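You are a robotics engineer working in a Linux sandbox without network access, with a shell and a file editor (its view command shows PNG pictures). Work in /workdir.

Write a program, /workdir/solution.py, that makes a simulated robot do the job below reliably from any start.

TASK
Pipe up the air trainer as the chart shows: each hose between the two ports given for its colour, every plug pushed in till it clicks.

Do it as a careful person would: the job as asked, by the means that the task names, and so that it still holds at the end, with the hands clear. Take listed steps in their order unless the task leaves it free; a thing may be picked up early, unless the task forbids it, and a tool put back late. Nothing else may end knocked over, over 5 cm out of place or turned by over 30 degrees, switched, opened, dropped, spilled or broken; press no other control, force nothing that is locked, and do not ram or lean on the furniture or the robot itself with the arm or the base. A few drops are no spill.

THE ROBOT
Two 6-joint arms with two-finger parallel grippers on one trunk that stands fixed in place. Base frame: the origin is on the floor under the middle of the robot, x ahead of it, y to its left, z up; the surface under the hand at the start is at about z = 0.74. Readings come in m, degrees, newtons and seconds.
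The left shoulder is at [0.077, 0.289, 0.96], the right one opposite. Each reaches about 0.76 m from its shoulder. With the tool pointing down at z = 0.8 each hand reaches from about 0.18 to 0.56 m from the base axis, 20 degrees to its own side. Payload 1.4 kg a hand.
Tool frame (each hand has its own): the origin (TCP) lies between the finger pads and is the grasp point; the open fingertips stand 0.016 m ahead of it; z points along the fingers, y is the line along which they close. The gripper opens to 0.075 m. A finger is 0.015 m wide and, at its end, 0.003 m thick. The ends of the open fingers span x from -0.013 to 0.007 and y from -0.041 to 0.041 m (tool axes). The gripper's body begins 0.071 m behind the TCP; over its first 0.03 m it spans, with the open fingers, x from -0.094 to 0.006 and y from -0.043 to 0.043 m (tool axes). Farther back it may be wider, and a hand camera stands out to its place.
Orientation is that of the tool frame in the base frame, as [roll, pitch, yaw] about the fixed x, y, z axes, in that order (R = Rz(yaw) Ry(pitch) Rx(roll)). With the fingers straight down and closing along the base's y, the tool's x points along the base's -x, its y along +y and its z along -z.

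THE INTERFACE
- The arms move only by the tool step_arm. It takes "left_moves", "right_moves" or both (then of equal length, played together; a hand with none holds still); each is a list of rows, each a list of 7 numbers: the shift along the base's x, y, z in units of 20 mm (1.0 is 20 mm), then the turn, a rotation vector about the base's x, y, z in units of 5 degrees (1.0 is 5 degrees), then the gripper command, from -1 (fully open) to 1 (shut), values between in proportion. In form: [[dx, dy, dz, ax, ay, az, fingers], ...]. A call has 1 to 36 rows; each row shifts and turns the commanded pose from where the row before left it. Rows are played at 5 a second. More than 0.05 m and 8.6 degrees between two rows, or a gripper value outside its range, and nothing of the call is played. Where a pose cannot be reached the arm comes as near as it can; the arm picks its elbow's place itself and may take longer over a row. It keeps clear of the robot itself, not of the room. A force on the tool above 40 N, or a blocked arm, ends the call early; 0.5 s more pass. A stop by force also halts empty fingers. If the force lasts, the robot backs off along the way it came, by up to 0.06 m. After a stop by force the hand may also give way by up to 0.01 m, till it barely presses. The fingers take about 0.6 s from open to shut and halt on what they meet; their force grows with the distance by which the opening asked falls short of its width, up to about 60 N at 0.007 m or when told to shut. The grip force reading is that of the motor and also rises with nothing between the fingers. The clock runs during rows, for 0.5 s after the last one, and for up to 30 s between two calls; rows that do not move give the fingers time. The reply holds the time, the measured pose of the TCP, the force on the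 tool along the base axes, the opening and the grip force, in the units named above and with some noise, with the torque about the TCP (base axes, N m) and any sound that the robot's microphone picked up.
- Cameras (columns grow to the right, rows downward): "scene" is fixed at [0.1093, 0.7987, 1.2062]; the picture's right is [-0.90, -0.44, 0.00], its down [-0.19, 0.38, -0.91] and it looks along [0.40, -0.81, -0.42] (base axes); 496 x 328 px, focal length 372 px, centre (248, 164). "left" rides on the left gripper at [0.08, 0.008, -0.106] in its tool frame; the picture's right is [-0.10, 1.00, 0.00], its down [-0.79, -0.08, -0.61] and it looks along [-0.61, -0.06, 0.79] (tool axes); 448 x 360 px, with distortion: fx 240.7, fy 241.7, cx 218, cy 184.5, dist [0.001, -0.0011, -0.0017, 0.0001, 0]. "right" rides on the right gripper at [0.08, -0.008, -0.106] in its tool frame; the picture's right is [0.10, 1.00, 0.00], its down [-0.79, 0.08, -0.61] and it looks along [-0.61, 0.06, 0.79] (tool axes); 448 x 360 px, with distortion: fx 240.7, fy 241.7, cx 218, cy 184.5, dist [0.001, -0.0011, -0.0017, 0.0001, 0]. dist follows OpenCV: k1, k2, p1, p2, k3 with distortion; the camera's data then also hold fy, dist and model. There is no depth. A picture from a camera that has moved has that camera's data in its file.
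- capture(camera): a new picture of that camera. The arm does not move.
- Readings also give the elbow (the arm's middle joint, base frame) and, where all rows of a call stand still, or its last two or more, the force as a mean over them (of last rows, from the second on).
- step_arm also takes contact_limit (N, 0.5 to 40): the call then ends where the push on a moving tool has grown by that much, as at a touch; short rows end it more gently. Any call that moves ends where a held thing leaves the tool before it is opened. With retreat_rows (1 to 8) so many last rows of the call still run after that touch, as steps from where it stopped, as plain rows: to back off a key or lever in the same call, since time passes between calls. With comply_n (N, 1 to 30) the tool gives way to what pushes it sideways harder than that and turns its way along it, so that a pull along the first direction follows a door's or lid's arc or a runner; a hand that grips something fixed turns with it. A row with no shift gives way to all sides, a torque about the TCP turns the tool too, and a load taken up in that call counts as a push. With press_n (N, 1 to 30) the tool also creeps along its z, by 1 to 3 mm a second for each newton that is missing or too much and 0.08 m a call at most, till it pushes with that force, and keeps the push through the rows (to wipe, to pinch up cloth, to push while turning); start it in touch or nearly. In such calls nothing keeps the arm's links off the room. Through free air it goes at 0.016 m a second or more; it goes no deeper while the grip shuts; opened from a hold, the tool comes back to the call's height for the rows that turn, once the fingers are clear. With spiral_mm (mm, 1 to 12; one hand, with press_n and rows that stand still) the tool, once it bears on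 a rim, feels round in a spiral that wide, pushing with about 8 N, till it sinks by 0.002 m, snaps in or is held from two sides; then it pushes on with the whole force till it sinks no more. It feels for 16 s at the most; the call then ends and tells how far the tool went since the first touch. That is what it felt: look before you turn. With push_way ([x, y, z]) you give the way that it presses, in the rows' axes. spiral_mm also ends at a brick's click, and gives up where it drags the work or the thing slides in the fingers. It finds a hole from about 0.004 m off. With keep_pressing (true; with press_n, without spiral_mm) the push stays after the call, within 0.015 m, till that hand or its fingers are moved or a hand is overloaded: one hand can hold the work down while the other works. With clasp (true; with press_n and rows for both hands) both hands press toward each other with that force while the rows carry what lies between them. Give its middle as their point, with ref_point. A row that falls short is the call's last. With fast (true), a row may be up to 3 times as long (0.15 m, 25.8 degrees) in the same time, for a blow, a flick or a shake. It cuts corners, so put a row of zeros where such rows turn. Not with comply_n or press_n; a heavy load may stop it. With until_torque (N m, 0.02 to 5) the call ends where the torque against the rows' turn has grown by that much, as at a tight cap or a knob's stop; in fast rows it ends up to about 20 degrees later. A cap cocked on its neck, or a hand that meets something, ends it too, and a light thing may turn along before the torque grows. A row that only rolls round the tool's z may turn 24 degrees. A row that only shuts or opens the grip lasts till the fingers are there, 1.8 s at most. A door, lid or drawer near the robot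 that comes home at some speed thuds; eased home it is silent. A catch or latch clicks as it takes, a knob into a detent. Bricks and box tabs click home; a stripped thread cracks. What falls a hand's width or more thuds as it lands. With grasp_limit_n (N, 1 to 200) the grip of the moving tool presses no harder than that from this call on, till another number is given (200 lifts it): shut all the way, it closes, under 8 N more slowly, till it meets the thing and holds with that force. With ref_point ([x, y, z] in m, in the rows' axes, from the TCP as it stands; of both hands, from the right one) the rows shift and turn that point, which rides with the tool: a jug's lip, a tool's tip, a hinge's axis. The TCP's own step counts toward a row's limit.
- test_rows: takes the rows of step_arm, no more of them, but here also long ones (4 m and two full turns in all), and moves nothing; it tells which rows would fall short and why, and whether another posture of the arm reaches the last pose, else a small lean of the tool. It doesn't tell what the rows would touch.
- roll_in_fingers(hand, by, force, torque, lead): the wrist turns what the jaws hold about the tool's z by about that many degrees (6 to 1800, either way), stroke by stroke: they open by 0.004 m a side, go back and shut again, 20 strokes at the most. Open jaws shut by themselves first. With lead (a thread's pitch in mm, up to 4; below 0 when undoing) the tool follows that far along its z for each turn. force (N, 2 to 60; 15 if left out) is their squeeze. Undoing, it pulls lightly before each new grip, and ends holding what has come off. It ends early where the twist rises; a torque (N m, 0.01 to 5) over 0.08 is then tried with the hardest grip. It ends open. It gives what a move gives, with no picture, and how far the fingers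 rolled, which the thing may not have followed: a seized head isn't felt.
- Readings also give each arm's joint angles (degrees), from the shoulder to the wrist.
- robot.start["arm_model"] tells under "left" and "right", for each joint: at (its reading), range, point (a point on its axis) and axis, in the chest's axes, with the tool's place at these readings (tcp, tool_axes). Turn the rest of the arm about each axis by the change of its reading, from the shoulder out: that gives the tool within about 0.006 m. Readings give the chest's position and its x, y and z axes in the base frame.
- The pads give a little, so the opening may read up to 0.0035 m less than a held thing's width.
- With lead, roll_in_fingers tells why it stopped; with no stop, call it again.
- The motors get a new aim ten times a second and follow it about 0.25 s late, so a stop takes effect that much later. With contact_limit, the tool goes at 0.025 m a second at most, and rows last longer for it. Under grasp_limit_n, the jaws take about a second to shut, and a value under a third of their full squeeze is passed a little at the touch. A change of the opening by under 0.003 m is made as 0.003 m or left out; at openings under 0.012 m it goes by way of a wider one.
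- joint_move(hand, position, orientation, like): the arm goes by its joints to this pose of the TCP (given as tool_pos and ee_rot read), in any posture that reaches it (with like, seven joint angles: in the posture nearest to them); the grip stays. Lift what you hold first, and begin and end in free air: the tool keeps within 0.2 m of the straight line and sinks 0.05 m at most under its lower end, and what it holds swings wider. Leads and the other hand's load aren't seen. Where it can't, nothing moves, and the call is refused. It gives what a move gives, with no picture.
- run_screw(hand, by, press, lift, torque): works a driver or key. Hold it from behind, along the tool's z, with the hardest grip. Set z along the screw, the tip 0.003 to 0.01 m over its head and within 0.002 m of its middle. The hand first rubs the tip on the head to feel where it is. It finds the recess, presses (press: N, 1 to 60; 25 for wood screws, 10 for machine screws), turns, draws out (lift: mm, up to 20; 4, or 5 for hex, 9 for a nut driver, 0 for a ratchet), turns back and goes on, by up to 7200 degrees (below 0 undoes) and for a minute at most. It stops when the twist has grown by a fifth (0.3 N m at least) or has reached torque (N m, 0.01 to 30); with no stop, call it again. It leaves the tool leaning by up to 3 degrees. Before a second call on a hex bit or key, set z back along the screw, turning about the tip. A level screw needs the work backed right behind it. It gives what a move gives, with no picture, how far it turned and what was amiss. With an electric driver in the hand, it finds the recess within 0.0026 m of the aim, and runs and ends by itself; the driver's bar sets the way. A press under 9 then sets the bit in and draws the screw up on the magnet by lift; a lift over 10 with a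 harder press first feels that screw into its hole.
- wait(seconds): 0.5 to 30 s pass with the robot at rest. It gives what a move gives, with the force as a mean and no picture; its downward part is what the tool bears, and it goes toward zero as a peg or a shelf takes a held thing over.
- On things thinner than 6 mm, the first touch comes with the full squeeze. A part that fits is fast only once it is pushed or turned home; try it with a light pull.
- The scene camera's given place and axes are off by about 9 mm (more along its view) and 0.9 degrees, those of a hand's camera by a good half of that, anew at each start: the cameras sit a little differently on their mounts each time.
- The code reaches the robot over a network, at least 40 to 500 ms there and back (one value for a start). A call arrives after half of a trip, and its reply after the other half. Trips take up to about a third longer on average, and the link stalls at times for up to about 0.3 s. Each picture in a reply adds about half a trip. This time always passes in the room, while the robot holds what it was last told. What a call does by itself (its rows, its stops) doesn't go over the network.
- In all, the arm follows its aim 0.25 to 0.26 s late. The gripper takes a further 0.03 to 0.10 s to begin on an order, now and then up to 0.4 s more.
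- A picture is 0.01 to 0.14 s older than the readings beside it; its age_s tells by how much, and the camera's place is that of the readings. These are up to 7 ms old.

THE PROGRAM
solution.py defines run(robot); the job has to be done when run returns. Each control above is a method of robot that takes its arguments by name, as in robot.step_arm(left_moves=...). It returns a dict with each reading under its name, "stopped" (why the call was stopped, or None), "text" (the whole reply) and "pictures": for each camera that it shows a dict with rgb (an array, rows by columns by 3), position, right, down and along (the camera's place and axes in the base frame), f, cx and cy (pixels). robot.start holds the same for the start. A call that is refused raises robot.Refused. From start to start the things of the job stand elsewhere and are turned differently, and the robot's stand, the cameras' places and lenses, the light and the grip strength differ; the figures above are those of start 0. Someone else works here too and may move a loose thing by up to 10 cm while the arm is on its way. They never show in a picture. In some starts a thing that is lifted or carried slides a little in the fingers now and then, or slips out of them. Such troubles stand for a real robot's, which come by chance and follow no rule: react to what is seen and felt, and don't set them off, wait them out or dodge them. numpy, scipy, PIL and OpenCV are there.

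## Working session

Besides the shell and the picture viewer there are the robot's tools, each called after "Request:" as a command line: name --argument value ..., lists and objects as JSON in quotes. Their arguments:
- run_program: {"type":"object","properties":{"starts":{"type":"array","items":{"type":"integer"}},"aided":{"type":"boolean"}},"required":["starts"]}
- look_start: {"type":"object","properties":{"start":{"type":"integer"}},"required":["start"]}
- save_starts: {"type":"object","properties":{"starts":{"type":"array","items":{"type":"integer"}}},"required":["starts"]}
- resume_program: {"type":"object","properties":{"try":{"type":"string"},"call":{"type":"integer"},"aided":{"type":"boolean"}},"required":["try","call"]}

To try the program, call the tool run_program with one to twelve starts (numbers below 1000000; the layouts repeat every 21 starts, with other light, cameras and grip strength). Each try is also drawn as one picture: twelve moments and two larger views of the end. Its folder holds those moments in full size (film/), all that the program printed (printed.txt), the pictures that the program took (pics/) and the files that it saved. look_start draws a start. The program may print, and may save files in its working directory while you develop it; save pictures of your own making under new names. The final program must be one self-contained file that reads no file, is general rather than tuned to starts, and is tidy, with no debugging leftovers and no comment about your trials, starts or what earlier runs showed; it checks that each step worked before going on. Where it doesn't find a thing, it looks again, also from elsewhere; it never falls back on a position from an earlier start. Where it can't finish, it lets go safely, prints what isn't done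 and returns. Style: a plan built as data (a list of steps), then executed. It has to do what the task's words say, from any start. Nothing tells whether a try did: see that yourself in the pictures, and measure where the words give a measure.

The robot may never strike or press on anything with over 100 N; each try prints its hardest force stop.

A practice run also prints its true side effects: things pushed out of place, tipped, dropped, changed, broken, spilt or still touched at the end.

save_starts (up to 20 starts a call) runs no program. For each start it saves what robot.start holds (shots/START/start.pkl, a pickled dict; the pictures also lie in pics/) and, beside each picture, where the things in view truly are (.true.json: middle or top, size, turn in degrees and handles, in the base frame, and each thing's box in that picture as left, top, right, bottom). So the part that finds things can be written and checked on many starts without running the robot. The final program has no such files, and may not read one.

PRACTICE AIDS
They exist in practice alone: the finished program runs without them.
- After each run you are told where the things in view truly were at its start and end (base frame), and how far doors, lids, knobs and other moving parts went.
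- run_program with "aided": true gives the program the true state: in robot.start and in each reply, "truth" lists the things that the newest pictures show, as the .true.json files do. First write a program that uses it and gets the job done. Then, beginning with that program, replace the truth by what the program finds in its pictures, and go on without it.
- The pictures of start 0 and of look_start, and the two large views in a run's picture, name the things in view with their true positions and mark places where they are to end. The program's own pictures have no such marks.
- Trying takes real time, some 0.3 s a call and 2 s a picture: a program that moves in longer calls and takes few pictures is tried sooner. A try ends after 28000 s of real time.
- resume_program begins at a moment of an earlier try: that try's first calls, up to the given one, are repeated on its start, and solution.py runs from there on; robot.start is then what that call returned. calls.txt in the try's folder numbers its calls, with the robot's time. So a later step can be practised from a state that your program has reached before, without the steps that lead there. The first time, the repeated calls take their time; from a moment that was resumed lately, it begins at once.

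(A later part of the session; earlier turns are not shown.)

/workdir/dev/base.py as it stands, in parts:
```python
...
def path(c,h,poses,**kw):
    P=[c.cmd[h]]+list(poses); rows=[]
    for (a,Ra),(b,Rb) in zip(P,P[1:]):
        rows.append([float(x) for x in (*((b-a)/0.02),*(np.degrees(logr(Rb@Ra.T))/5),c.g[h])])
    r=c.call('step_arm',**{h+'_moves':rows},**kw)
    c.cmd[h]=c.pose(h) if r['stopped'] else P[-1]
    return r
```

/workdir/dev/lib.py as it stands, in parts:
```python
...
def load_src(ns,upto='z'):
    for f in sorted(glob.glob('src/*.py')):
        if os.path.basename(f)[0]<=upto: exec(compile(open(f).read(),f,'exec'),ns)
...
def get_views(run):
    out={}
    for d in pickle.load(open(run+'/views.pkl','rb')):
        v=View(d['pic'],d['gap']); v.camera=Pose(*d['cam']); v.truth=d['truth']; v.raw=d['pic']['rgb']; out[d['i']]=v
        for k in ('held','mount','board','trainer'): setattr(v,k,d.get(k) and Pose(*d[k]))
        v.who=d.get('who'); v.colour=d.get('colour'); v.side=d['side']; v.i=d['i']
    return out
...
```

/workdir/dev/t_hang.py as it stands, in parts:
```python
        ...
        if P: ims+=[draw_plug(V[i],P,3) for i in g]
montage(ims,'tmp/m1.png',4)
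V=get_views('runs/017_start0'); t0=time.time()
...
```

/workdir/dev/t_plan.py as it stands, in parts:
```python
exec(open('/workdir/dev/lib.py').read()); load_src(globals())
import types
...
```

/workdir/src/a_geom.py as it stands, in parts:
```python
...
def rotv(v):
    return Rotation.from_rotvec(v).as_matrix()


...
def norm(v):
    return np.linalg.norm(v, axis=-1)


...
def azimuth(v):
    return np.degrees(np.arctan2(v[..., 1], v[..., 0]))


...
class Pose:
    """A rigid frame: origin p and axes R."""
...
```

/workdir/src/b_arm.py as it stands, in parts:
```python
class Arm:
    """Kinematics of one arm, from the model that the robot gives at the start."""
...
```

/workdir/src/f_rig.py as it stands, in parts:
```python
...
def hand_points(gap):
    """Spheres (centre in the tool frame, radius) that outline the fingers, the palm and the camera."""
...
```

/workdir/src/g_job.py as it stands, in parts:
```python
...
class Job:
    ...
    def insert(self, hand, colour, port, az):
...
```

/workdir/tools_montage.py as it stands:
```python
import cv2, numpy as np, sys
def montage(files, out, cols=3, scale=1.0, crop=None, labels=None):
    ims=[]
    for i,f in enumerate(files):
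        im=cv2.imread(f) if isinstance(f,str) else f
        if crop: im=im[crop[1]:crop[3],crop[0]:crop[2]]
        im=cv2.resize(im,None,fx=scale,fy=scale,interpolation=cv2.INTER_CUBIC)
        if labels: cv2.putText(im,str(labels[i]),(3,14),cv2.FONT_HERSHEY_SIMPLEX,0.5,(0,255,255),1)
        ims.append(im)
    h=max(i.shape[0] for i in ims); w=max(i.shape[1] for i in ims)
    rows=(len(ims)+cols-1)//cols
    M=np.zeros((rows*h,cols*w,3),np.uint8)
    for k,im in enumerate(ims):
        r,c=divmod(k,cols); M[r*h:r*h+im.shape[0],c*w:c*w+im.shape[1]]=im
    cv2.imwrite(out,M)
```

```bash
cd /workdir && for s in 2 3; do echo == $s; grep -v sight runs/018_start$s/trace.txt | grep -v "line_up\|feel_in \[.*F\|calibrate\|find_trainer" | cut -c1-200; done
```

```text
== 2
17 30s > pick_up red
23 42s      touch_down [513.6, -288.9, 756.0] F [-1.3, 0.0, 4.0] <481 -240 747 t90> <505 -291 747 t90>
24 44s < close_on [right red] = None R(507 -290 746 t90 a90 g12.9) <481 -240 747 t90> <504 -289 747 t90>
25 48s < pick_up  = None R(465 -289 1092 t22 a90 g12.9) <585 -287 895 t26> <461 -286 1089 t22>
25 48s > hand_over red
26 53s > take_hanging left red
39 72s < at_rest [left red] =  R(352 -27 1095 t21 a90 g12.9) <384 10 873 t20> <349 -27 1090 t21>
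41 76s < side_grasp [left] = [P(383 14 889 az-40 el49) P(346 45 902 az-40 el49)] R(351 -27 1096 t21 a90 g12.9) <384 10 873 t20> <349 -27 1090 t21>
45 85s < close_on [left red] = None L(387 10 876 t16 a65 g13.7) R(351 -28 1095 t21 a90 g12.9) <384 11 874 t20> <349 -27 1090 t21>
46 85s < take_hanging  = None L(387 10 876 t16 a65 g13.7) R(351 -28 1095 t21 a90 g12.9) <384 11 874 t20> <349 -27 1090 t21>
46 85s > let_hang left right red
49 93s < let_hang  = None L(352 24 1091 t5 a65 g13.7) <348 24 1088 t1> <358 -5 888 t21>
49 93s > take_hanging right red
53 97s < at_rest [right red] =  L(352 24 1091 t5 a65 g13.7) <348 24 1089 t1> <355 -10 888 t21>
55 101s < side_grasp [right] = [P(358 -21 900 az85 el57) P(341 -68 898 az85 el57)] L(351 24 1091 t5 a65 g13.7) <348 24 1089 t1> <355 -9 888 t21>
59 111s < close_on [right red] = None L(351 24 1092 t5 a65 g13.7) R(357 -9 891 t22 a51 g14.0) <348 24 1089 t1> <356 -8 891 t23>
60 111s < take_hanging  = None L(351 24 1092 t5 a65 g13.7) R(358 -9 892 t22 a51 g14.0) <348 24 1089 t1> <356 -8 891 t23>
60 111s < hand_over  = None L(351 24 1092 t5 a65 g13.7) R(358 -9 892 t22 a51 g14.0) <348 24 1089 t1> <356 -8 891 t23>
60 111s > plug_in red main valve PILOT
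60 111s < approach [left main valve PILOT] = -52 L(351 24 1092 t5 a65 g13.7) R(358 -9 892 t22 a51 g14.0) <348 24 1089 t1> <356 -8 891 t23>
60 111s < standby [right red] = P(540 -121 912 az25 el51) L(351 24 1092 t5 a65 g13.7) R(358 -9 892 t22 a51 g14.0) <348 24 1089 t1> <356 -8 891 t23>
61 117s > insert left red main valve PILOT -52
73 138s < feel_in [left] = True L(590 18 823 t1 a65 g13.7) R(546 -118 900 t1 a51 g14.0) <590 23 822 t4> <545 -114 900 t1>
74 138s < tip_offset [left main valve PILOT] = [11.2, 2.5, -4.4] L(592 20 823 t1 a65 g13.7) R(546 -118 900 t1 a51 g14.0) <590 23 822 t4> <545 -114 900 t1>
87 164s < feel_in [left] = True L(590 19 820 t2 a65 g13.7) R(546 -118 900 t1 a51 g14.0) <590 23 820 t4> <545 -114 899 t1>
88 164s < tip_offset [left main valve PILOT] = [11.7, 2.2, -6.1] L(593 20 821 t2 a65 g13.7) R(546 -118 900 t1 a51 g14.0) <590 23 820 t4> <545 -114 899 t1>
97 178s < feel_in [left] = True L(583 17 824 t0 a65 g13.7) R(546 -118 900 t1 a51 g14.0) <581 19 824 t3> <545 -115 899 t1>
98 178s < tip_offset [left main valve PILOT] = [1.6, -2.0, -2.7] L(583 17 825 t0 a65 g13.7) R(546 -118 900 t1 a51 g14.0) <581 19 824 t3> <545 -115 899 t1>
99 181s      push [576.5, 25.2, 831.9] F [-1.1, 0.2, 6.3] <580 19 823 t3> <545 -115 899 t1>
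100 184s      push [574.0, 27.7, 825.0] F [2.6, -3.0, 14.5] <580 19 821 t3> <545 -115 899 t1>
101 185s      push [577.3, 26.8, 834.4] F [2.1, -2.0, 10.3] <580 19 825 t2> <545 -115 899 t1>
101 185s < push [left] = False L(583 20 824 t2 a65 g13.7) R(546 -118 900 t1 a51 g14.0) <580 19 825 t2> <545 -115 899 t1>
106 194s < close_on [left red] = None L(581 19 819 t0 a29 g13.3) R(546 -118 900 t1 a51 g14.0) <577 23 825 t9> <545 -115 899 t1>
106 194s < steepen [left red main valve PILOT] = None L(581 19 819 t0 a29 g13.3) R(546 -118 900 t1 a51 g14.0) <577 23 825 t9> <545 -115 899 t1>
107 196s      push [572.7, 27.6, 819.9] F [-8.4, 4.0, 7.8] <577 23 822 t10> <545 -115 899 t1>
108 198s      push [571.6, 29.7, 815.9] F [-3.6, 1.3, 19.4] <577 23 822 t10> <545 -115 899 t1>
109 200s      push [568.9, 31.9, 809.4] F [-2.8, 1.5, 23.7] <577 23 822 t11> <545 -115 899 t1>
110 202s      push [566.8, 32.7, 803.8] F [-6.6, 2.5, 31.5] <577 23 822 t10> <545 -115 899 t1>
111 204s    ! play [] stopped in row 3 (left hand): the force on the tool passed its limit at 43 N (the readings are from after the stop); the commanded pose is now the mea
111 204s      push [574.0, 28.2, 817.7] F [-10.5, 6.1, 14.0] <577 23 822 t10> <545 -115 899 t1>
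112 205s      push [574.6, 27.3, 818.2] F [-8.4, 3.9, 13.4] <578 23 822 t9> <545 -115 899 t1>
112 205s < push [left] = False L(580 20 811 t1 a29 g13.3) R(546 -118 899 t1 a51 g14.0) <578 23 822 t9> <545 -115 899 t1>
117 213s < close_on [left red] = None L(581 19 819 t0 a30 g13.3) R(547 -118 899 t1 a51 g14.0) <580 20 822 t1> <546 -115 899 t1>
117 213s < steepen [left red main valve PILOT] = None L(581 19 819 t0 a30 g13.3) R(547 -118 899 t1 a51 g14.0) <580 20 822 t1> <546 -115 899 t1>
118 215s      push [573.6, 26.8, 819.2] F [-5.4, 2.2, 20.3] <579 21 818 t4> <545 -115 899 t1>
119 218s      push [569.5, 28.9, 807.4] F [-5.9, 3.4, 29.7] <579 21 817 t4> <545 -115 899 t1>
120 219s    ! play ['heard: snap'] stopped in row 4 (left hand): the force on the tool passed its limit at 44 N (the readings are from after the stop); the commanded pose is now the mea
120 219s      push [576.0, 24.1, 816.6] F [-10.2, 5.8, 10.1] <579 20 813 t2> <545 -115 899 t1>
121 220s      push [576.3, 23.0, 817.3] F [-9.8, 6.8, 10.0] <580 20 813 t1> <545 -115 899 t1>
121 220s < push [left] = True L(580 19 805 t4 a30 g13.3) R(546 -118 899 t1 a51 g14.0) <580 20 813 t1> <545 -115 899 t1>
121 220s < insert  = None L(580 19 805 t4 a30 g13.3) R(546 -118 899 t1 a51 g14.0) <580 20 813 t1> <545 -115 899 t1>
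123 224s < plug_in  = None R(546 -118 899 t1 a51 g14.0) <580 20 813 t1> <545 -115 898 t1>
123 224s > plug_in red button OUT
123 224s < approach [right button OUT] = 40 R(546 -118 899 t1 a51 g14.0) <580 20 813 t1> <545 -115 898 t1>
125 230s > insert right red button OUT 40
134 246s < feel_in [right] = True R(474 -5 824 t1 a51 g14.0) <580 20 813 t1> <475 -5 825 t1>
135 246s < tip_offset [right button OUT] = [-1.6, -1.9, -2.2] R(475 -7 826 t1 a51 g14.0) <580 20 813 t1> <475 -5 825 t1>
136 249s      push [465.4, -13.9, 830.4] F [1.2, 1.1, 7.2] <580 20 813 t1> <474 -5 820 t2>
137 251s      push [462.9, -15.2, 824.4] F [1.5, 0.4, 14.6] <580 20 813 t1> <474 -6 818 t2>
138 253s      push [465.5, -13.0, 828.7] F [-2.2, -2.6, 8.0] <580 20 813 t0> <474 -6 818 t3>
138 253s < push [right] = False R(473 -7 819 t2 a51 g14.0) <580 20 813 t0> <474 -6 818 t3>
143 262s < close_on [right red] = None R(476 -5 819 t0 a21 g14.0) <580 20 813 t0> <475 -5 818 t1>
143 262s < steepen [right red button OUT] = None R(476 -5 819 t0 a21 g14.0) <580 20 813 t0> <475 -5 818 t1>
144 265s      push [468.4, -11.0, 828.0] F [-2.5, -1.9, 13.3] <580 20 813 t0> <475 -5 817 t0>
145 267s    ! play ['heard: snap'] 
145 267s      push [465.7, -13.3, 821.4] F [2.7, 1.7, 18.9] <580 20 813 t0> <475 -5 812 t1>
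146 268s      push [468.2, -10.6, 825.0] F [3.5, 2.5, 8.2] <580 20 813 t0> <475 -5 812 t1>
146 268s < push [right] = True R(474 -6 812 t2 a21 g14.0) <580 20 813 t0> <475 -5 812 t1>
146 268s < insert  = None R(474 -6 812 t2 a21 g14.0) <580 20 813 t0> <475 -5 812 t1>
148 272s < plug_in  = None  <580 20 813 t0> <475 -5 812 t1>
148 272s > pick_up blue
155 286s      touch_down [445.9, 367.7, 758.4] F [-2.2, -0.4, 6.3] <439 425 747 t90> <437 369 747 t90>
156 287s < close_on [left blue] = None L(439 369 748 t90 a80 g12.9) <439 425 747 t90> <437 368 747 t90>
157 292s < pick_up  = None L(445 376 1176 t14 a80 g12.9) <560 428 874 t13> <437 375 1176 t15>
157 292s > hand_over blue
158 298s > take_hanging right blue
180 331s < at_rest [right blue] =  L(343 31 1179 t13 a80 g12.9) <365 -2 856 t3> <336 29 1178 t14>
182 334s X take_hanging the hanging blue plug is not to be seen L(343 31 1179 t13 a80 g12.9) <377 3 857 t4> <336 29 1178 t14>
182 334s X hand_over the hanging blue plug is not to be seen L(343 31 1179 t13 a80 g12.9) <377 3 857 t4> <336 29 1178 t14>
182 334s > pick_up blue
182 334s < pick_up  = None L(343 31 1179 t13 a80 g12.9) <377 3 857 t4> <336 29 1178 t14>
182 334s > hand_over blue
183 337s > take_hanging right blue
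190 347s < at_rest [right blue] =  L(343 31 1180 t13 a80 g12.9) <366 -2 856 t3> <336 29 1178 t14>
192 351s < side_grasp [right] = [P(362 -9 874 az52 el54) P(330 -47 872 az52 el54)] L(343 31 1180 t13 a80 g12.9) <370 2 856 t4> <336 28 1178 t14>
194 355s X take_hanging the hanging blue plug has moved L(343 31 1180 t13 a80 g12.9) <364 -10 856 t2> <336 28 1178 t14>
194 355s X hand_over the hanging blue plug has moved L(343 31 1180 t13 a80 g12.9) <364 -10 856 t2> <336 28 1178 t14>
194 355s > pick_up blue
194 355s < pick_up  = None L(343 31 1180 t13 a80 g12.9) <364 -10 856 t2> <336 28 1178 t14>
194 355s > hand_over blue
195 357s > take_hanging right blue
202 366s < at_rest [right blue] =  L(343 31 1180 t13 a80 g12.9) <365 -2 856 t3> <336 28 1179 t14>
204 370s X take_hanging the hanging blue plug is not to be seen L(343 31 1180 t13 a80 g12.9) <379 2 857 t4> <336 28 1179 t14>
204 370s X hand_over the hanging blue plug is not to be seen L(343 31 1180 t13 a80 g12.9) <379 2 857 t4> <336 28 1179 t14>
204 370s limit
204 370s real 931
== 3
18 31s > pick_up red
28 46s      touch_down [428.7, -342.4, 760.0] F [0.0, 0.1, 0.4] <417 -287 747 t90> <418 -343 747 t90>
29 47s < close_on [right red] = None R(422 -341 748 t90 a80 g12.9) <417 -287 747 t90> <418 -340 747 t90>
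30 52s < pick_up  = None R(437 -341 1091 t11 a80 g12.9) <526 -348 899 t6> <427 -338 1092 t12>
30 52s > hand_over red
31 57s > take_hanging left red
44 74s < at_rest [left red] =  R(352 -25 1095 t11 a80 g12.9) <365 21 877 t6> <349 -20 1089 t13>
46 77s < side_grasp [left] = [P(364 30 890 az-70 el53) P(343 75 890 az-70 el53)] R(352 -25 1095 t11 a80 g12.9) <365 21 877 t6> <349 -20 1089 t13>
51 87s < close_on [left red] = None L(367 20 880 t7 a50 g14.1) R(352 -25 1095 t11 a80 g12.9) <365 20 878 t6> <349 -20 1089 t13>
52 87s < take_hanging  = None L(367 20 880 t7 a50 g14.1) R(352 -25 1095 t11 a80 g12.9) <365 20 878 t6> <349 -20 1089 t13>
52 87s > let_hang left right red
55 94s < let_hang  = None L(355 23 1098 t20 a50 g14.1) <353 21 1096 t17> <356 -4 892 t28>
55 94s > take_hanging right red
59 98s < at_rest [right red] =  L(355 23 1098 t20 a50 g14.1) <352 21 1096 t17> <357 -5 891 t27>
61 101s < side_grasp [right] = [P(363 -23 904 az100 el76) P(363 -69 884 az100 el76)] L(355 23 1098 t20 a50 g14.1) <352 21 1096 t17> <357 -5 891 t27>
66 112s < close_on [right red] = None L(355 23 1099 t20 a50 g14.1) R(359 -7 895 t35 a44 g13.7) <352 21 1096 t17> <356 -5 891 t29>
67 112s < take_hanging  = None L(355 23 1099 t20 a50 g14.1) R(360 -8 897 t35 a44 g13.7) <352 21 1096 t17> <356 -5 891 t29>
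67 112s < hand_over  = None L(355 23 1099 t20 a50 g14.1) R(360 -8 897 t35 a44 g13.7) <352 21 1096 t17> <356 -5 891 t29>
67 112s > plug_in red main valve PILOT
67 112s < approach [left main valve PILOT] = -40 L(355 23 1099 t20 a50 g14.1) R(360 -8 897 t35 a44 g13.7) <352 21 1096 t17> <356 -5 891 t29>
67 112s < standby [right red] = P(539 -173 916 az40 el44) L(355 23 1099 t20 a50 g14.1) R(360 -8 897 t35 a44 g13.7) <352 21 1096 t17> <356 -5 891 t29>
68 119s > insert left red main valve PILOT -40
79 135s < feel_in [left] = True L(581 -31 824 t0 a50 g14.1) R(542 -169 903 t1 a44 g13.7) <581 -31 823 t3> <538 -167 899 t7>
80 135s < tip_offset [left main valve PILOT] = [1.0, -0.8, -4.0] L(581 -31 825 t0 a50 g14.1) R(542 -169 903 t1 a44 g13.7) <581 -31 823 t3> <538 -167 899 t7>
81 137s      push [574.3, -22.3, 831.5] F [-5.9, 4.2, 5.0] <581 -31 819 t3> <538 -167 899 t7>
82 140s      push [572.0, -20.8, 825.4] F [0.5, -0.4, 13.3] <581 -30 817 t2> <538 -167 899 t7>
83 141s      push [575.1, -22.2, 830.7] F [1.8, -1.9, 4.4] <581 -30 817 t2> <538 -167 899 t7>
83 141s < push [left] = False L(582 -28 819 t1 a50 g14.1) R(542 -169 902 t1 a44 g13.7) <581 -30 817 t2> <538 -167 899 t7>
88 148s < close_on [left red] = None L(579 -30 820 t0 a39 g14.1) R(542 -169 902 t1 a44 g13.7) <580 -30 817 t1> <538 -167 898 t7>
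88 148s < steepen [left red main valve PILOT] = None L(579 -30 820 t0 a39 g14.1) R(542 -169 902 t1 a44 g13.7) <580 -30 817 t1> <538 -167 898 t7>
89 150s      push [570.8, -21.0, 824.4] F [-3.1, 1.1, 10.0] <580 -30 817 t1> <538 -167 898 t7>
90 152s    ! play ['heard: snap'] 
90 152s      push [569.2, -18.8, 816.9] F [-4.5, 2.3, 13.5] <580 -30 812 t1> <538 -167 898 t7>
91 153s      push [572.2, -20.9, 822.5] F [-0.1, 0.0, 0.1] <580 -30 812 t0> <538 -167 898 t7>
91 153s < push [left] = True L(580 -27 813 t1 a39 g14.1) R(543 -169 902 t1 a44 g13.7) <580 -30 812 t0> <538 -167 898 t7>
91 153s < insert  = None L(580 -27 813 t1 a39 g14.1) R(543 -169 902 t1 a44 g13.7) <580 -30 812 t0> <538 -167 898 t7>
93 157s < plug_in  = None R(543 -169 902 t1 a44 g13.7) <580 -30 812 t0> <538 -167 898 t7>
93 157s > plug_in red button OUT
93 157s < approach [right button OUT] = 40 R(543 -169 902 t1 a44 g13.7) <580 -30 812 t0> <538 -167 898 t7>
95 162s > insert right red button OUT 40
104 177s < feel_in [right] = True R(476 -53 826 t1 a44 g13.7) <580 -30 812 t0> <477 -53 823 t6>
105 177s < tip_offset [right button OUT] = [1.1, 0.5, -2.8] R(476 -54 827 t1 a44 g13.7) <580 -30 812 t0> <477 -53 823 t6>
106 179s      push [468.7, -60.0, 835.8] F [-6.7, -4.6, 9.7] <580 -30 812 t0> <477 -54 822 t6>
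107 181s      push [466.2, -61.1, 832.3] F [-0.8, -1.6, 15.4] <580 -30 812 t0> <477 -54 821 t6>
108 183s      push [469.1, -60.1, 836.1] F [3.3, 2.5, 3.9] <580 -30 812 t0> <477 -54 821 t5>
108 183s < push [right] = False R(475 -55 824 t1 a44 g13.7) <580 -30 812 t0> <477 -54 821 t5>
113 190s < close_on [right red] = None R(474 -56 820 t0 a22 g13.7) <580 -30 812 t0> <476 -54 821 t4>
113 190s < steepen [right red button OUT] = None R(474 -56 820 t0 a22 g13.7) <580 -30 812 t0> <476 -54 821 t4>
114 192s      push [470.4, -58.3, 830.8] F [-4.3, -2.0, 10.8] <580 -30 812 t0> <476 -54 819 t4>
115 194s      push [468.9, -58.4, 828.1] F [-1.6, -1.2, 22.6] <580 -30 812 t0> <476 -54 818 t4>
116 195s      push [464.4, -59.3, 822.6] F [-1.4, -3.6, 25.8] <580 -30 812 t0> <476 -55 817 t3>
117 197s    ! play ['heard: snap'] 
117 197s      push [462.2, -60.5, 815.1] F [2.3, -0.1, 30.3] <580 -30 812 t0> <476 -55 813 t2>
118 198s      push [468.5, -57.5, 823.8] F [-1.1, -1.1, 13.9] <580 -30 812 t0> <475 -55 813 t1>
118 198s < push [right] = True R(472 -55 809 t2 a22 g13.7) <580 -30 812 t0> <475 -55 813 t1>
118 198s < insert  = None R(472 -55 809 t2 a22 g13.7) <580 -30 812 t0> <475 -55 813 t1>
120 202s < plug_in  = None  <580 -30 812 t0> <475 -55 813 t1>
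120 202s > pick_up blue
126 213s      touch_down [472.6, 319.0, 757.3] F [7.5, -0.1, 1.2] <491 371 747 t90> <471 319 747 t90>
127 215s < close_on [left blue] = None L(468 321 749 t90 a90 g12.9) <491 371 747 t90> <470 318 747 t90>
128 219s < pick_up  = None L(468 323 1195 t21 a90 g12.9) <552 200 896 t18> <469 321 1192 t21>
128 219s > hand_over blue
129 224s > take_hanging right blue
157 260s < at_rest [right blue] =  L(353 28 1200 t20 a90 g12.9) <383 -8 871 t4> <352 27 1196 t20>
159 264s < side_grasp [right] = [P(384 -8 883 az86 el54) P(375 -57 882 az86 el54)] L(353 28 1200 t20 a90 g12.9) <381 -2 871 t5> <352 27 1196 t20>
165 276s X close_on the fingers missed the blue plug L(352 28 1200 t20 a90 g12.9) <410 10 873 t8> <352 27 1196 t20>
165 276s X take_hanging the fingers missed the blue plug L(352 28 1200 t20 a90 g12.9) <410 10 873 t8> <352 27 1196 t20>
165 276s X hand_over the fingers missed the blue plug L(352 28 1200 t20 a90 g12.9) <410 10 873 t8> <352 27 1196 t20>
165 276s > pick_up blue
165 276s < pick_up  = None L(352 28 1200 t20 a90 g12.9) <410 10 873 t8> <352 27 1196 t20>
165 276s > hand_over blue
166 277s > take_hanging right blue
179 292s < at_rest [right blue] =  L(353 28 1199 t20 a90 g12.9) <375 -31 939 t5> <352 27 1195 t21>
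181 295s X take_hanging the hanging blue plug is not to be seen L(353 28 1199 t20 a90 g12.9) <342 20 927 t11> <352 27 1195 t21>
181 295s X hand_over the hanging blue plug is not to be seen L(353 28 1199 t20 a90 g12.9) <342 20 927 t11> <352 27 1195 t21>
181 295s > pick_up blue
181 295s < pick_up  = None L(353 28 1199 t20 a90 g12.9) <342 20 927 t11> <352 27 1195 t21>
181 295s > hand_over blue
182 298s > take_hanging right blue
192 310s < at_rest [right blue] =  L(352 28 1199 t20 a90 g12.9) <383 -10 869 t4> <352 27 1195 t21>
194 313s X take_hanging the hanging blue plug is not to be seen L(352 28 1199 t20 a90 g12.9) <380 -3 869 t5> <352 27 1195 t21>
194 313s X hand_over the hanging blue plug is not to be seen L(352 28 1199 t20 a90 g12.9) <380 -3 869 t5> <352 27 1195 t21>
194 313s limit
194 313s real 759
```

```bash
cd /workdir && cat > dev/m.py <<'E'
import sys; sys.path.insert(0,'/workdir/dev')
from lib import *
load_src(globals())
run=sorted(glob.glob('runs/'+sys.argv[1]+'*'))[-1]
V=get_views(run)
ids=[int(a) for a in sys.argv[2].split(',')] if ',' in sys.argv[2] else [i for i in V if int(sys.argv[2].split('-')[0])<=i<=int(sys.argv[2].split('-')[1])]
ims=[]
for i in ids:
    v=V[i]; im=np.ascontiguousarray(v.raw[...,::-1]).copy()
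    cv2.putText(im,'%d %s %s'%(i,v.side,v.who),(4,14),0,0.45,(0,255,255),1); ims.append(im)
c=int(sys.argv[3]) if len(sys.argv)>3 else 4
while len(ims)%c: ims.append(ims[0]*0)
cv2.imwrite('tmp/m1.png',np.vstack([np.hstack(ims[k:k+c]) for k in range(0,len(ims),c)]))
print(ids)
E
python3 dev/m.py 018_start0 38-56
```

```text
Traceback (most recent call last):
  File "/workdir/dev/m.py", line 5, in <module>
    V=get_views(run)
  File "/workdir/dev/lib.py", line 18, in get_views
    v=View(d['pic'],d['gap']); v.camera=Pose(*d['cam']); v.truth=d['truth']; v.raw=d['pic']['rgb']; out[d['i']]=v
      ^^^^
NameError: name 'View' is not defined
```

View /workdir/tmp/m1.png

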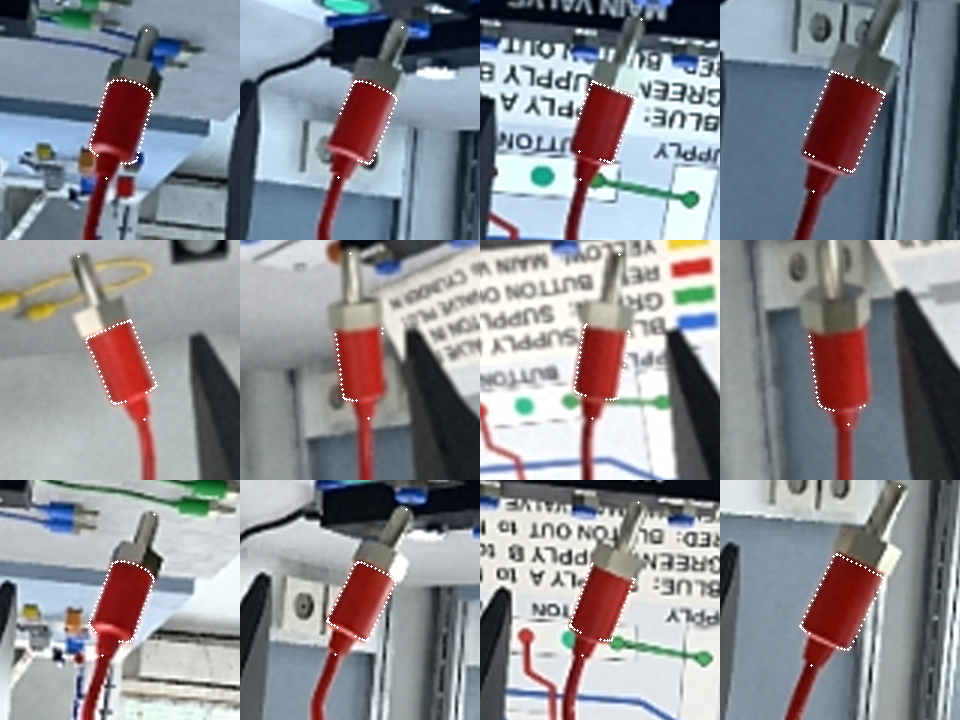

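```bash
cd /workdir && head -3 dev/t_hang.py && sed -i "1,2d" dev/m.py && sed -i "1i exec(open('/workdir/dev/lib.py').read())" dev/m.py && python3 dev/m.py 018_start0 38-56
```

```text
exec(open('/workdir/dev/lib.py').read()); load_src(globals(),'e')
ims=[]
for run,groups in (('runs/017_start0',[(44,46,48,52),(78,80,82,84)]),('runs/017_start2',[(44,46,48,50),(80,82,84,86)])):
[39, 41, 43, 51, 53, 55]
```

View /workdir/tmp/m1.png

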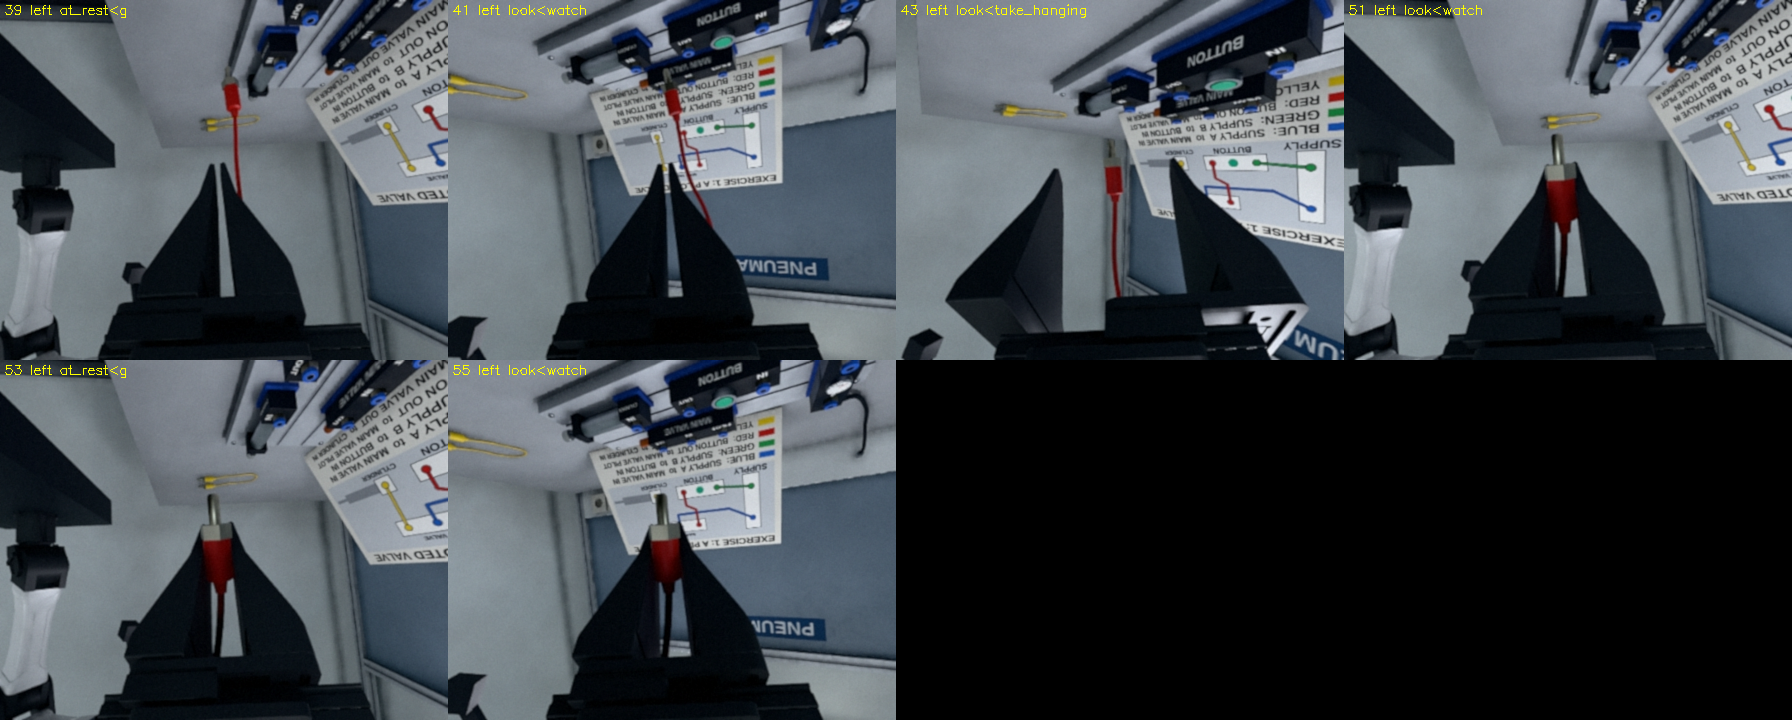

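```bash
cd /workdir && python3 - <<'E'
import pickle
L=pickle.load(open('runs/018_start0/log.pkl','rb'))
for i in range(43,52):
    n,kw,r=L[i]; print(i,n,{k:len(v) for k,v in kw.items() if 'moves' in k},r.get('left_tool_pos'),r.get('left_opening'),r.get('left_grip_force'),[ (t['centre'],t['tilt']) for t in r.get('truth') or [] if t['name']=='red hose plug'])
L=pickle.load(open('runs/018_start3/log.pkl','rb'))
for i in range(157,168):
    n,kw,r=L[i]; print(i,n,{k:len(v) for k,v in kw.items() if 'moves' in k},r.get('right_tool_pos'),r.get('right_opening'),r.get('right_grip_force'),[ (t['centre'],t['tilt']) for t in r.get('truth') or [] if t['name']=='blue hose plug'])
L=pickle.load(open('runs/018_start2/log.pkl','rb'))
for i in range(158,196):
    n,kw,r=L[i]; print(i,n,r.get('t'),{k:len(v) for k,v in kw.items() if 'moves' in k},r.get('left_tool_pos'),r.get('chest position'),[ (t['centre']) for t in r.get('truth') or [] if t['name']=='blue hose plug'][:1])
E
python3 dev/m.py 018_start2 178-204
```

```text
43 capture {} None None None [([0.349, -0.024, 1.091], 11), ([0.384, 0.0, 0.879], 7)]
44 step_arm {'left_moves': 6} [0.3818, 0.005, 0.892] 0.0648 0.0 [([0.349, -0.024, 1.091], 11), ([0.394, -0.006, 0.88], 7)]
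45 step_arm {'left_moves': 2} [0.3819, 0.0045, 0.8921] 0.0648 0.0 [([0.349, -0.024, 1.091], 11), ([0.385, -0.006, 0.88], 9)]
46 step_arm {'left_moves': 2} [0.3814, 0.0064, 0.8905] 0.0648 0.0 [([0.349, -0.024, 1.091], 11), ([0.393, 0.002, 0.879], 4)]
47 step_arm {'left_moves': 3} [0.3818, 0.0065, 0.8909] 0.0237 31.1 [([0.349, -0.024, 1.091], 11), ([0.379, 0.002, 0.892], 6)]
48 step_arm {'left_moves': 3} [0.3821, 0.0068, 0.8909] 0.0291 0.1 [([0.349, -0.024, 1.091], 11), ([0.374, 0.002, 0.891], 10)]
49 step_arm {'right_moves': 2} [0.3821, 0.0068, 0.8909] 0.0291 0.0 [([0.349, -0.024, 1.09], 11), ([0.374, 0.003, 0.89], 9)]
50 step_arm {'left_moves': 6} [0.3603, 0.0746, 0.9776] 0.0123 47.5 [([0.349, -0.023, 1.091], 11), ([0.355, 0.085, 0.976], 13)]
51 capture {} None None None [([0.349, -0.023, 1.091], 11), ([0.353, 0.085, 0.975], 13)]
157 capture {} None None None [([0.383, -0.008, 0.871], 4), ([0.352, 0.027, 1.196], 20)]
158 step_arm {'right_moves': 10} [0.3079, -0.0243, 0.9763] 0.0049 0.0 [([0.381, 0.004, 0.871], 6), ([0.352, 0.027, 1.196], 20)]
159 capture {} None None None [([0.381, -0.002, 0.871], 5), ([0.352, 0.027, 1.196], 20)]
160 step_arm {'right_moves': 14} [0.3878, -0.0555, 0.8736] 0.0654 0.1 [([0.384, -0.009, 0.871], 4), ([0.352, 0.027, 1.196], 20)]
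161 capture {} None None None [([0.384, -0.009, 0.871], 4), ([0.352, 0.027, 1.196], 20)]
162 step_arm {'right_moves': 6} [0.3882, -0.003, 0.8738] 0.0654 0.1 [([0.386, 0.011, 0.871], 7), ([0.352, 0.027, 1.196], 20)]
163 step_arm {'right_moves': 2} [0.3919, -0.0034, 0.8738] 0.0654 0.0 [([0.391, 0.012, 0.871], 7), ([0.352, 0.027, 1.196], 20)]
164 step_arm {'right_moves': 3} [0.3932, -0.0033, 0.8743] 0.0 35.8 [([0.396, 0.014, 0.872], 7), ([0.352, 0.027, 1.196], 20)]
165 step_arm {'right_moves': 3} [0.3934, -0.0035, 0.8744] 0.03 0.0 [([0.41, 0.01, 0.873], 8), ([0.352, 0.027, 1.196], 20)]
166 step_arm {'left_moves': 2} [0.3934, -0.0035, 0.8744] 0.03 0.1 [([0.41, 0.01, 0.873], 8), ([0.352, 0.027, 1.196], 20)]
167 step_arm {'right_moves': 4} [0.3683, -0.0699, 0.9715] 0.0042 0.1 [([0.365, -0.038, 0.937], 4), ([0.352, 0.027, 1.196], 20)]
158 step_arm 297.6 {'left_moves': 22} [0.331, 0.0323, 1.197] [0.0002, -0.0001, 0.9599] [[0.347, -0.082, 0.867]]
159 step_arm 301.3 {'right_moves': 14} [0.3308, 0.032, 1.1974] [0.0002, -0.0001, 0.9599] [[0.375, -0.055, 0.863]]
160 capture None {} None None [[0.365, 0.075, 0.865]]
161 wait 303.9 {} [0.3307, 0.0319, 1.1974] [0.0002, -0.0001, 0.9599] [[0.366, 0.05, 0.86]]
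162 capture None {} None None [[0.367, -0.004, 0.856]]
163 wait 306.9 {} [0.3303, 0.0316, 1.1973] [0.0002, -0.0001, 0.9599] [[0.367, -0.058, 0.862]]
164 wait 308.4 {} [0.3303, 0.0316, 1.1972] [0.0002, -0.0001, 0.9599] [[0.357, -0.005, 0.856]]
165 capture None {} None None [[0.37, 0.04, 0.859]]
166 wait 311.4 {} [0.3303, 0.0316, 1.1971] [0.0002, -0.0001, 0.9599] [[0.379, -0.023, 0.858]]
167 wait 312.8 {} [0.3303, 0.0316, 1.1971] [0.0002, -0.0001, 0.9599] [[0.365, -0.039, 0.859]]
168 capture None {} None None [[0.353, 0.025, 0.857]]
169 wait 315.9 {} [0.3303, 0.0316, 1.197] [0.0002, -0.0001, 0.9599] [[0.376, 0.016, 0.857]]
170 wait 317.3 {} [0.3303, 0.0316, 1.197] [0.0002, -0.0001, 0.9599] [[0.383, -0.016, 0.858]]
171 capture None {} None None [[0.353, -0.012, 0.856]]
172 wait 320.3 {} [0.3303, 0.0315, 1.197] [0.0002, -0.0001, 0.9599] [[0.352, 0.016, 0.856]]
173 wait 321.7 {} [0.3303, 0.0315, 1.197] [0.0002, -0.0001, 0.9599] [[0.371, 0.013, 0.857]]
174 capture None {} None None [[0.376, -0.02, 0.858]]
175 wait 324.8 {} [0.3303, 0.0315, 1.1969] [0.0002, -0.0001, 0.9599] [[0.364, -0.004, 0.856]]
176 wait 326.2 {} [0.3303, 0.0315, 1.1969] [0.0002, -0.0001, 0.9599] [[0.365, -0.002, 0.856]]
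177 capture None {} None None [[0.365, -0.002, 0.856]]
178 wait 329.3 {} [0.3303, 0.0315, 1.1969] [0.0002, -0.0001, 0.9599] [[0.365, -0.002, 0.856]]
179 wait 330.7 {} [0.3303, 0.0315, 1.1969] [0.0002, -0.0001, 0.9599] [[0.365, -0.002, 0.856]]
180 capture None {} None None [[0.365, -0.002, 0.856]]
181 step_arm 334.2 {'right_moves': 10} [0.3303, 0.0315, 1.1969] [0.0002, -0.0001, 0.9599] [[0.382, -0.01, 0.857]]
182 capture None {} None None [[0.377, 0.003, 0.857]]
183 step_arm 337.1 {'left_moves': 2} [0.3303, 0.0314, 1.1969] [0.0002, -0.0001, 0.9599] [[0.366, 0.006, 0.856]]
184 step_arm 340.0 {'right_moves': 10} [0.3303, 0.0314, 1.1969] [0.0002, -0.0001, 0.9599] [[0.368, 0.01, 0.857]]
185 capture None {} None None [[0.373, -0.005, 0.857]]
186 wait 342.6 {} [0.3303, 0.0314, 1.197] [0.0002, -0.0001, 0.9599] [[0.366, -0.002, 0.856]]
187 capture None {} None None [[0.366, -0.002, 0.856]]
188 wait 345.7 {} [0.3303, 0.0314, 1.197] [0.0002, -0.0001, 0.9599] [[0.366, -0.002, 0.856]]
189 wait 347.1 {} [0.3303, 0.0314, 1.197] [0.0002, -0.0001, 0.9599] [[0.366, -0.002, 0.856]]
190 capture None {} None None [[0.366, -0.002, 0.856]]
191 step_arm 350.7 {'right_moves': 10} [0.3303, 0.0314, 1.197] [0.0002, -0.0001, 0.9599] [[0.389, -0.009, 0.858]]
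192 capture None {} None None [[0.37, 0.002, 0.856]]
193 step_arm 354.8 {'right_moves': 8} [0.3303, 0.0314, 1.197] [0.0002, -0.0001, 0.9599] [[0.347, 0.006, 0.856]]
194 capture None {} None None [[0.364, -0.01, 0.856]]
195 step_arm 357.3 {'left_moves': 2} [0.3303, 0.0314, 1.197] [0.0002, -0.0001, 0.9599] [[0.346, 0.002, 0.856]]
[180, 182, 185, 187, 190, 192, 194, 197, 199, 202, 204]
```

View /workdir/tmp/m1.png

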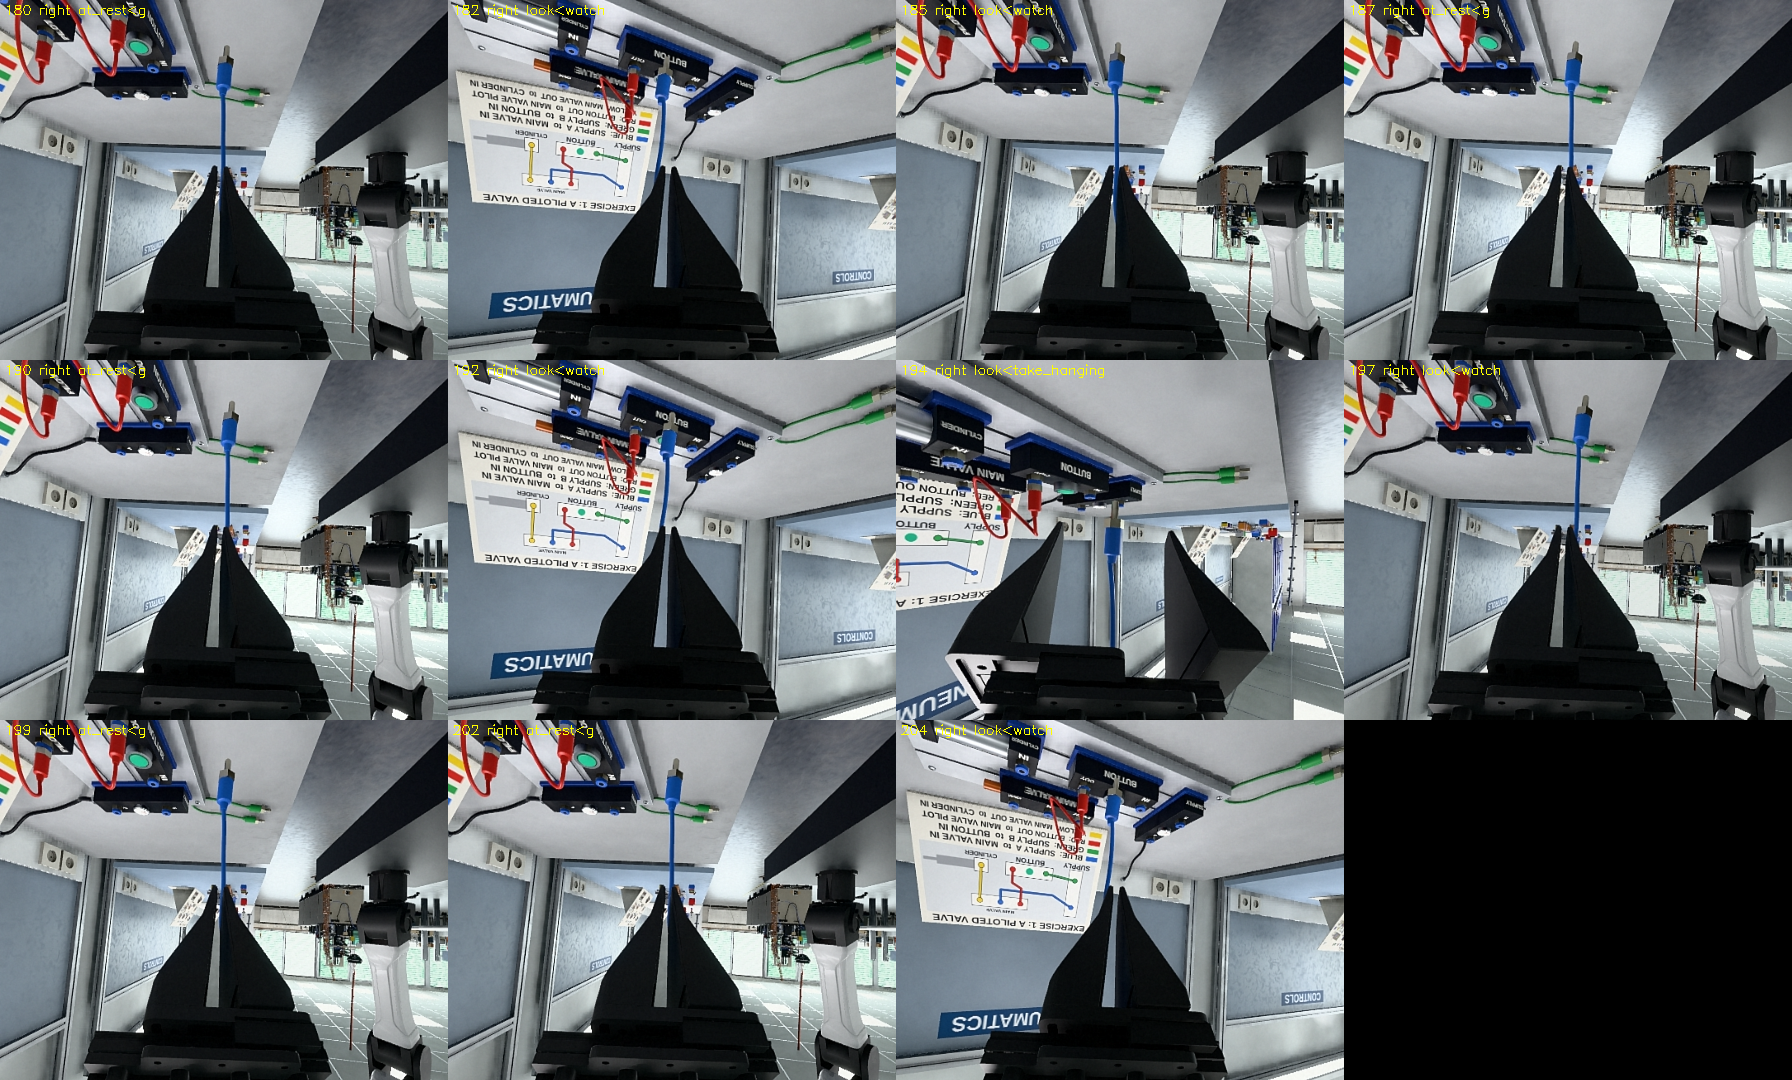

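```bash
cd /workdir && cat > dev/t1.py <<'E'
exec(open('/workdir/dev/lib.py').read()); load_src(globals(),'f')
L=pickle.load(open('runs/018_start2/log.pkl','rb'))
start=L[0][2]
arm=Arm(start,'right')
for i in (181,184,191):
    prev=[r for n,k,r in L[:i] if 'right_tool_pos' in r][-1]
    P=Pose(prev['right_tool_pos'],Rotation.from_euler('xyz',prev['right_ee_rot'],degrees=True).as_matrix())
    print(i)
    for row in L[i][1]['right_moves']:
        P=Pose(P.p+np.array(row[:3])*0.02,rotv(np.radians(np.array(row[3:6])*5))@P.R)
        pts,rad=hand_points(0.004); w=P(pts)
        d=norm(w[:,:2]-[0.365,-0.002])-rad
        k=d.argmin()
        print((P.p*1e3).round(), 'az %.0f lean %.0f'%(azimuth(P.R[:,2]),np.degrees(np.arccos(-P.R[2,2]))),'roll',np.degrees(np.arcsin(P.R[2,1])).round(),'d %.0f'%(d[k]*1e3),(pts[k]*1e3).round(), (w[k,2]*1e3).round())
E
python3 dev/t1.py; ls runs/018_start2/film
```

```text
181
[348. -69. 974.] az 76 lean 44 roll 1.0 d 41 [-94.   2. -55.] 1079.0
[340. -64. 969.] az 70 lean 41 roll 2.0 d 32 [-94.   2. -55.] 1072.0
[332. -58. 966.] az 63 lean 39 roll 1.0 d 26 [-94.   2. -55.] 1068.0
[325. -53. 965.] az 55 lean 37 roll 1.0 d 23 [-94.  -2. -55.] 1066.0
[318. -47. 965.] az 47 lean 38 roll -0.0 d 24 [-94.  -2. -55.] 1066.0
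[312. -41. 967.] az 39 lean 39 roll -1.0 d 27 [-94.  -2. -55.] 1069.0
[305. -35. 970.] az 33 lean 41 roll -1.0 d 33 [-94.  -2. -55.] 1073.0
[299. -29. 974.] az 27 lean 44 roll 0.0 d 41 [-94.  -2. -55.] 1079.0
[294. -23. 980.] az 22 lean 47 roll 2.0 d 51 [-94.  -2. -55.] 1086.0
[294. -23. 980.] az 22 lean 47 roll 2.0 d 51 [-94.  -2. -55.] 1086.0
184
[299. -28. 973.] az 28 lean 44 roll -1.0 d 42 [-94.  -2. -55.] 1078.0
[304. -34. 969.] az 33 lean 41 roll -1.0 d 34 [-94.  -2. -55.] 1072.0
[311. -40. 966.] az 40 lean 39 roll -1.0 d 28 [-94.  -2. -55.] 1068.0
[317. -46. 965.] az 48 lean 37 roll -1.0 d 24 [-94.  -2. -55.] 1065.0
[324. -52. 965.] az 56 lean 37 roll 0.0 d 23 [-94.  -2. -55.] 1065.0
[331. -58. 966.] az 64 lean 38 roll 1.0 d 26 [-94.  -2. -55.] 1068.0
[339. -64. 969.] az 71 lean 41 roll 1.0 d 32 [-94.  -2. -55.] 1072.0
[347. -69. 974.] az 77 lean 44 roll 1.0 d 41 [-94.  -2. -55.] 1079.0
[355. -75. 980.] az 81 lean 48 roll -1.0 d 52 [-94.  -2. -55.] 1087.0
[355. -75. 980.] az 81 lean 48 roll -1.0 d 52 [-94.  -2. -55.] 1087.0
191
[351. -69. 976.] az 75 lean 45 roll 0.0 d 41 [-94.   2. -55.] 1082.0
[343. -64. 972.] az 69 lean 41 roll 1.0 d 32 [-94.   2. -55.] 1075.0
[335. -58. 969.] az 62 lean 39 roll 1.0 d 26 [-94.   2. -55.] 1071.0
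[328. -53. 967.] az 54 lean 38 roll -0.0 d 23 [-94.  -2. -55.] 1069.0
[321. -47. 967.] az 46 lean 38 roll -1.0 d 23 [-94.  -2. -55.] 1069.0
[314. -41. 969.] az 38 lean 39 roll -2.0 d 26 [-94.  -2. -55.] 1071.0
[308. -35. 972.] az 32 lean 42 roll -1.0 d 32 [-94.  -2. -55.] 1075.0
[302. -29. 976.] az 26 lean 44 roll -1.0 d 40 [-94.  -2. -55.] 1081.0
[296. -23. 982.] az 22 lean 48 roll 1.0 d 50 [-94.  -2. -55.] 1088.0
[296. -23. 982.] az 22 lean 48 roll 1.0 d 50 [-94.  -2. -55.] 1088.0
00_0s.png
01_22s.png
02_48s.png
03_68s.png
04_89s.png
05_117s.png
06_138s.png
07_178s.png
08_211s.png
09_249s.png
10_316s.png
11_371s.png
```

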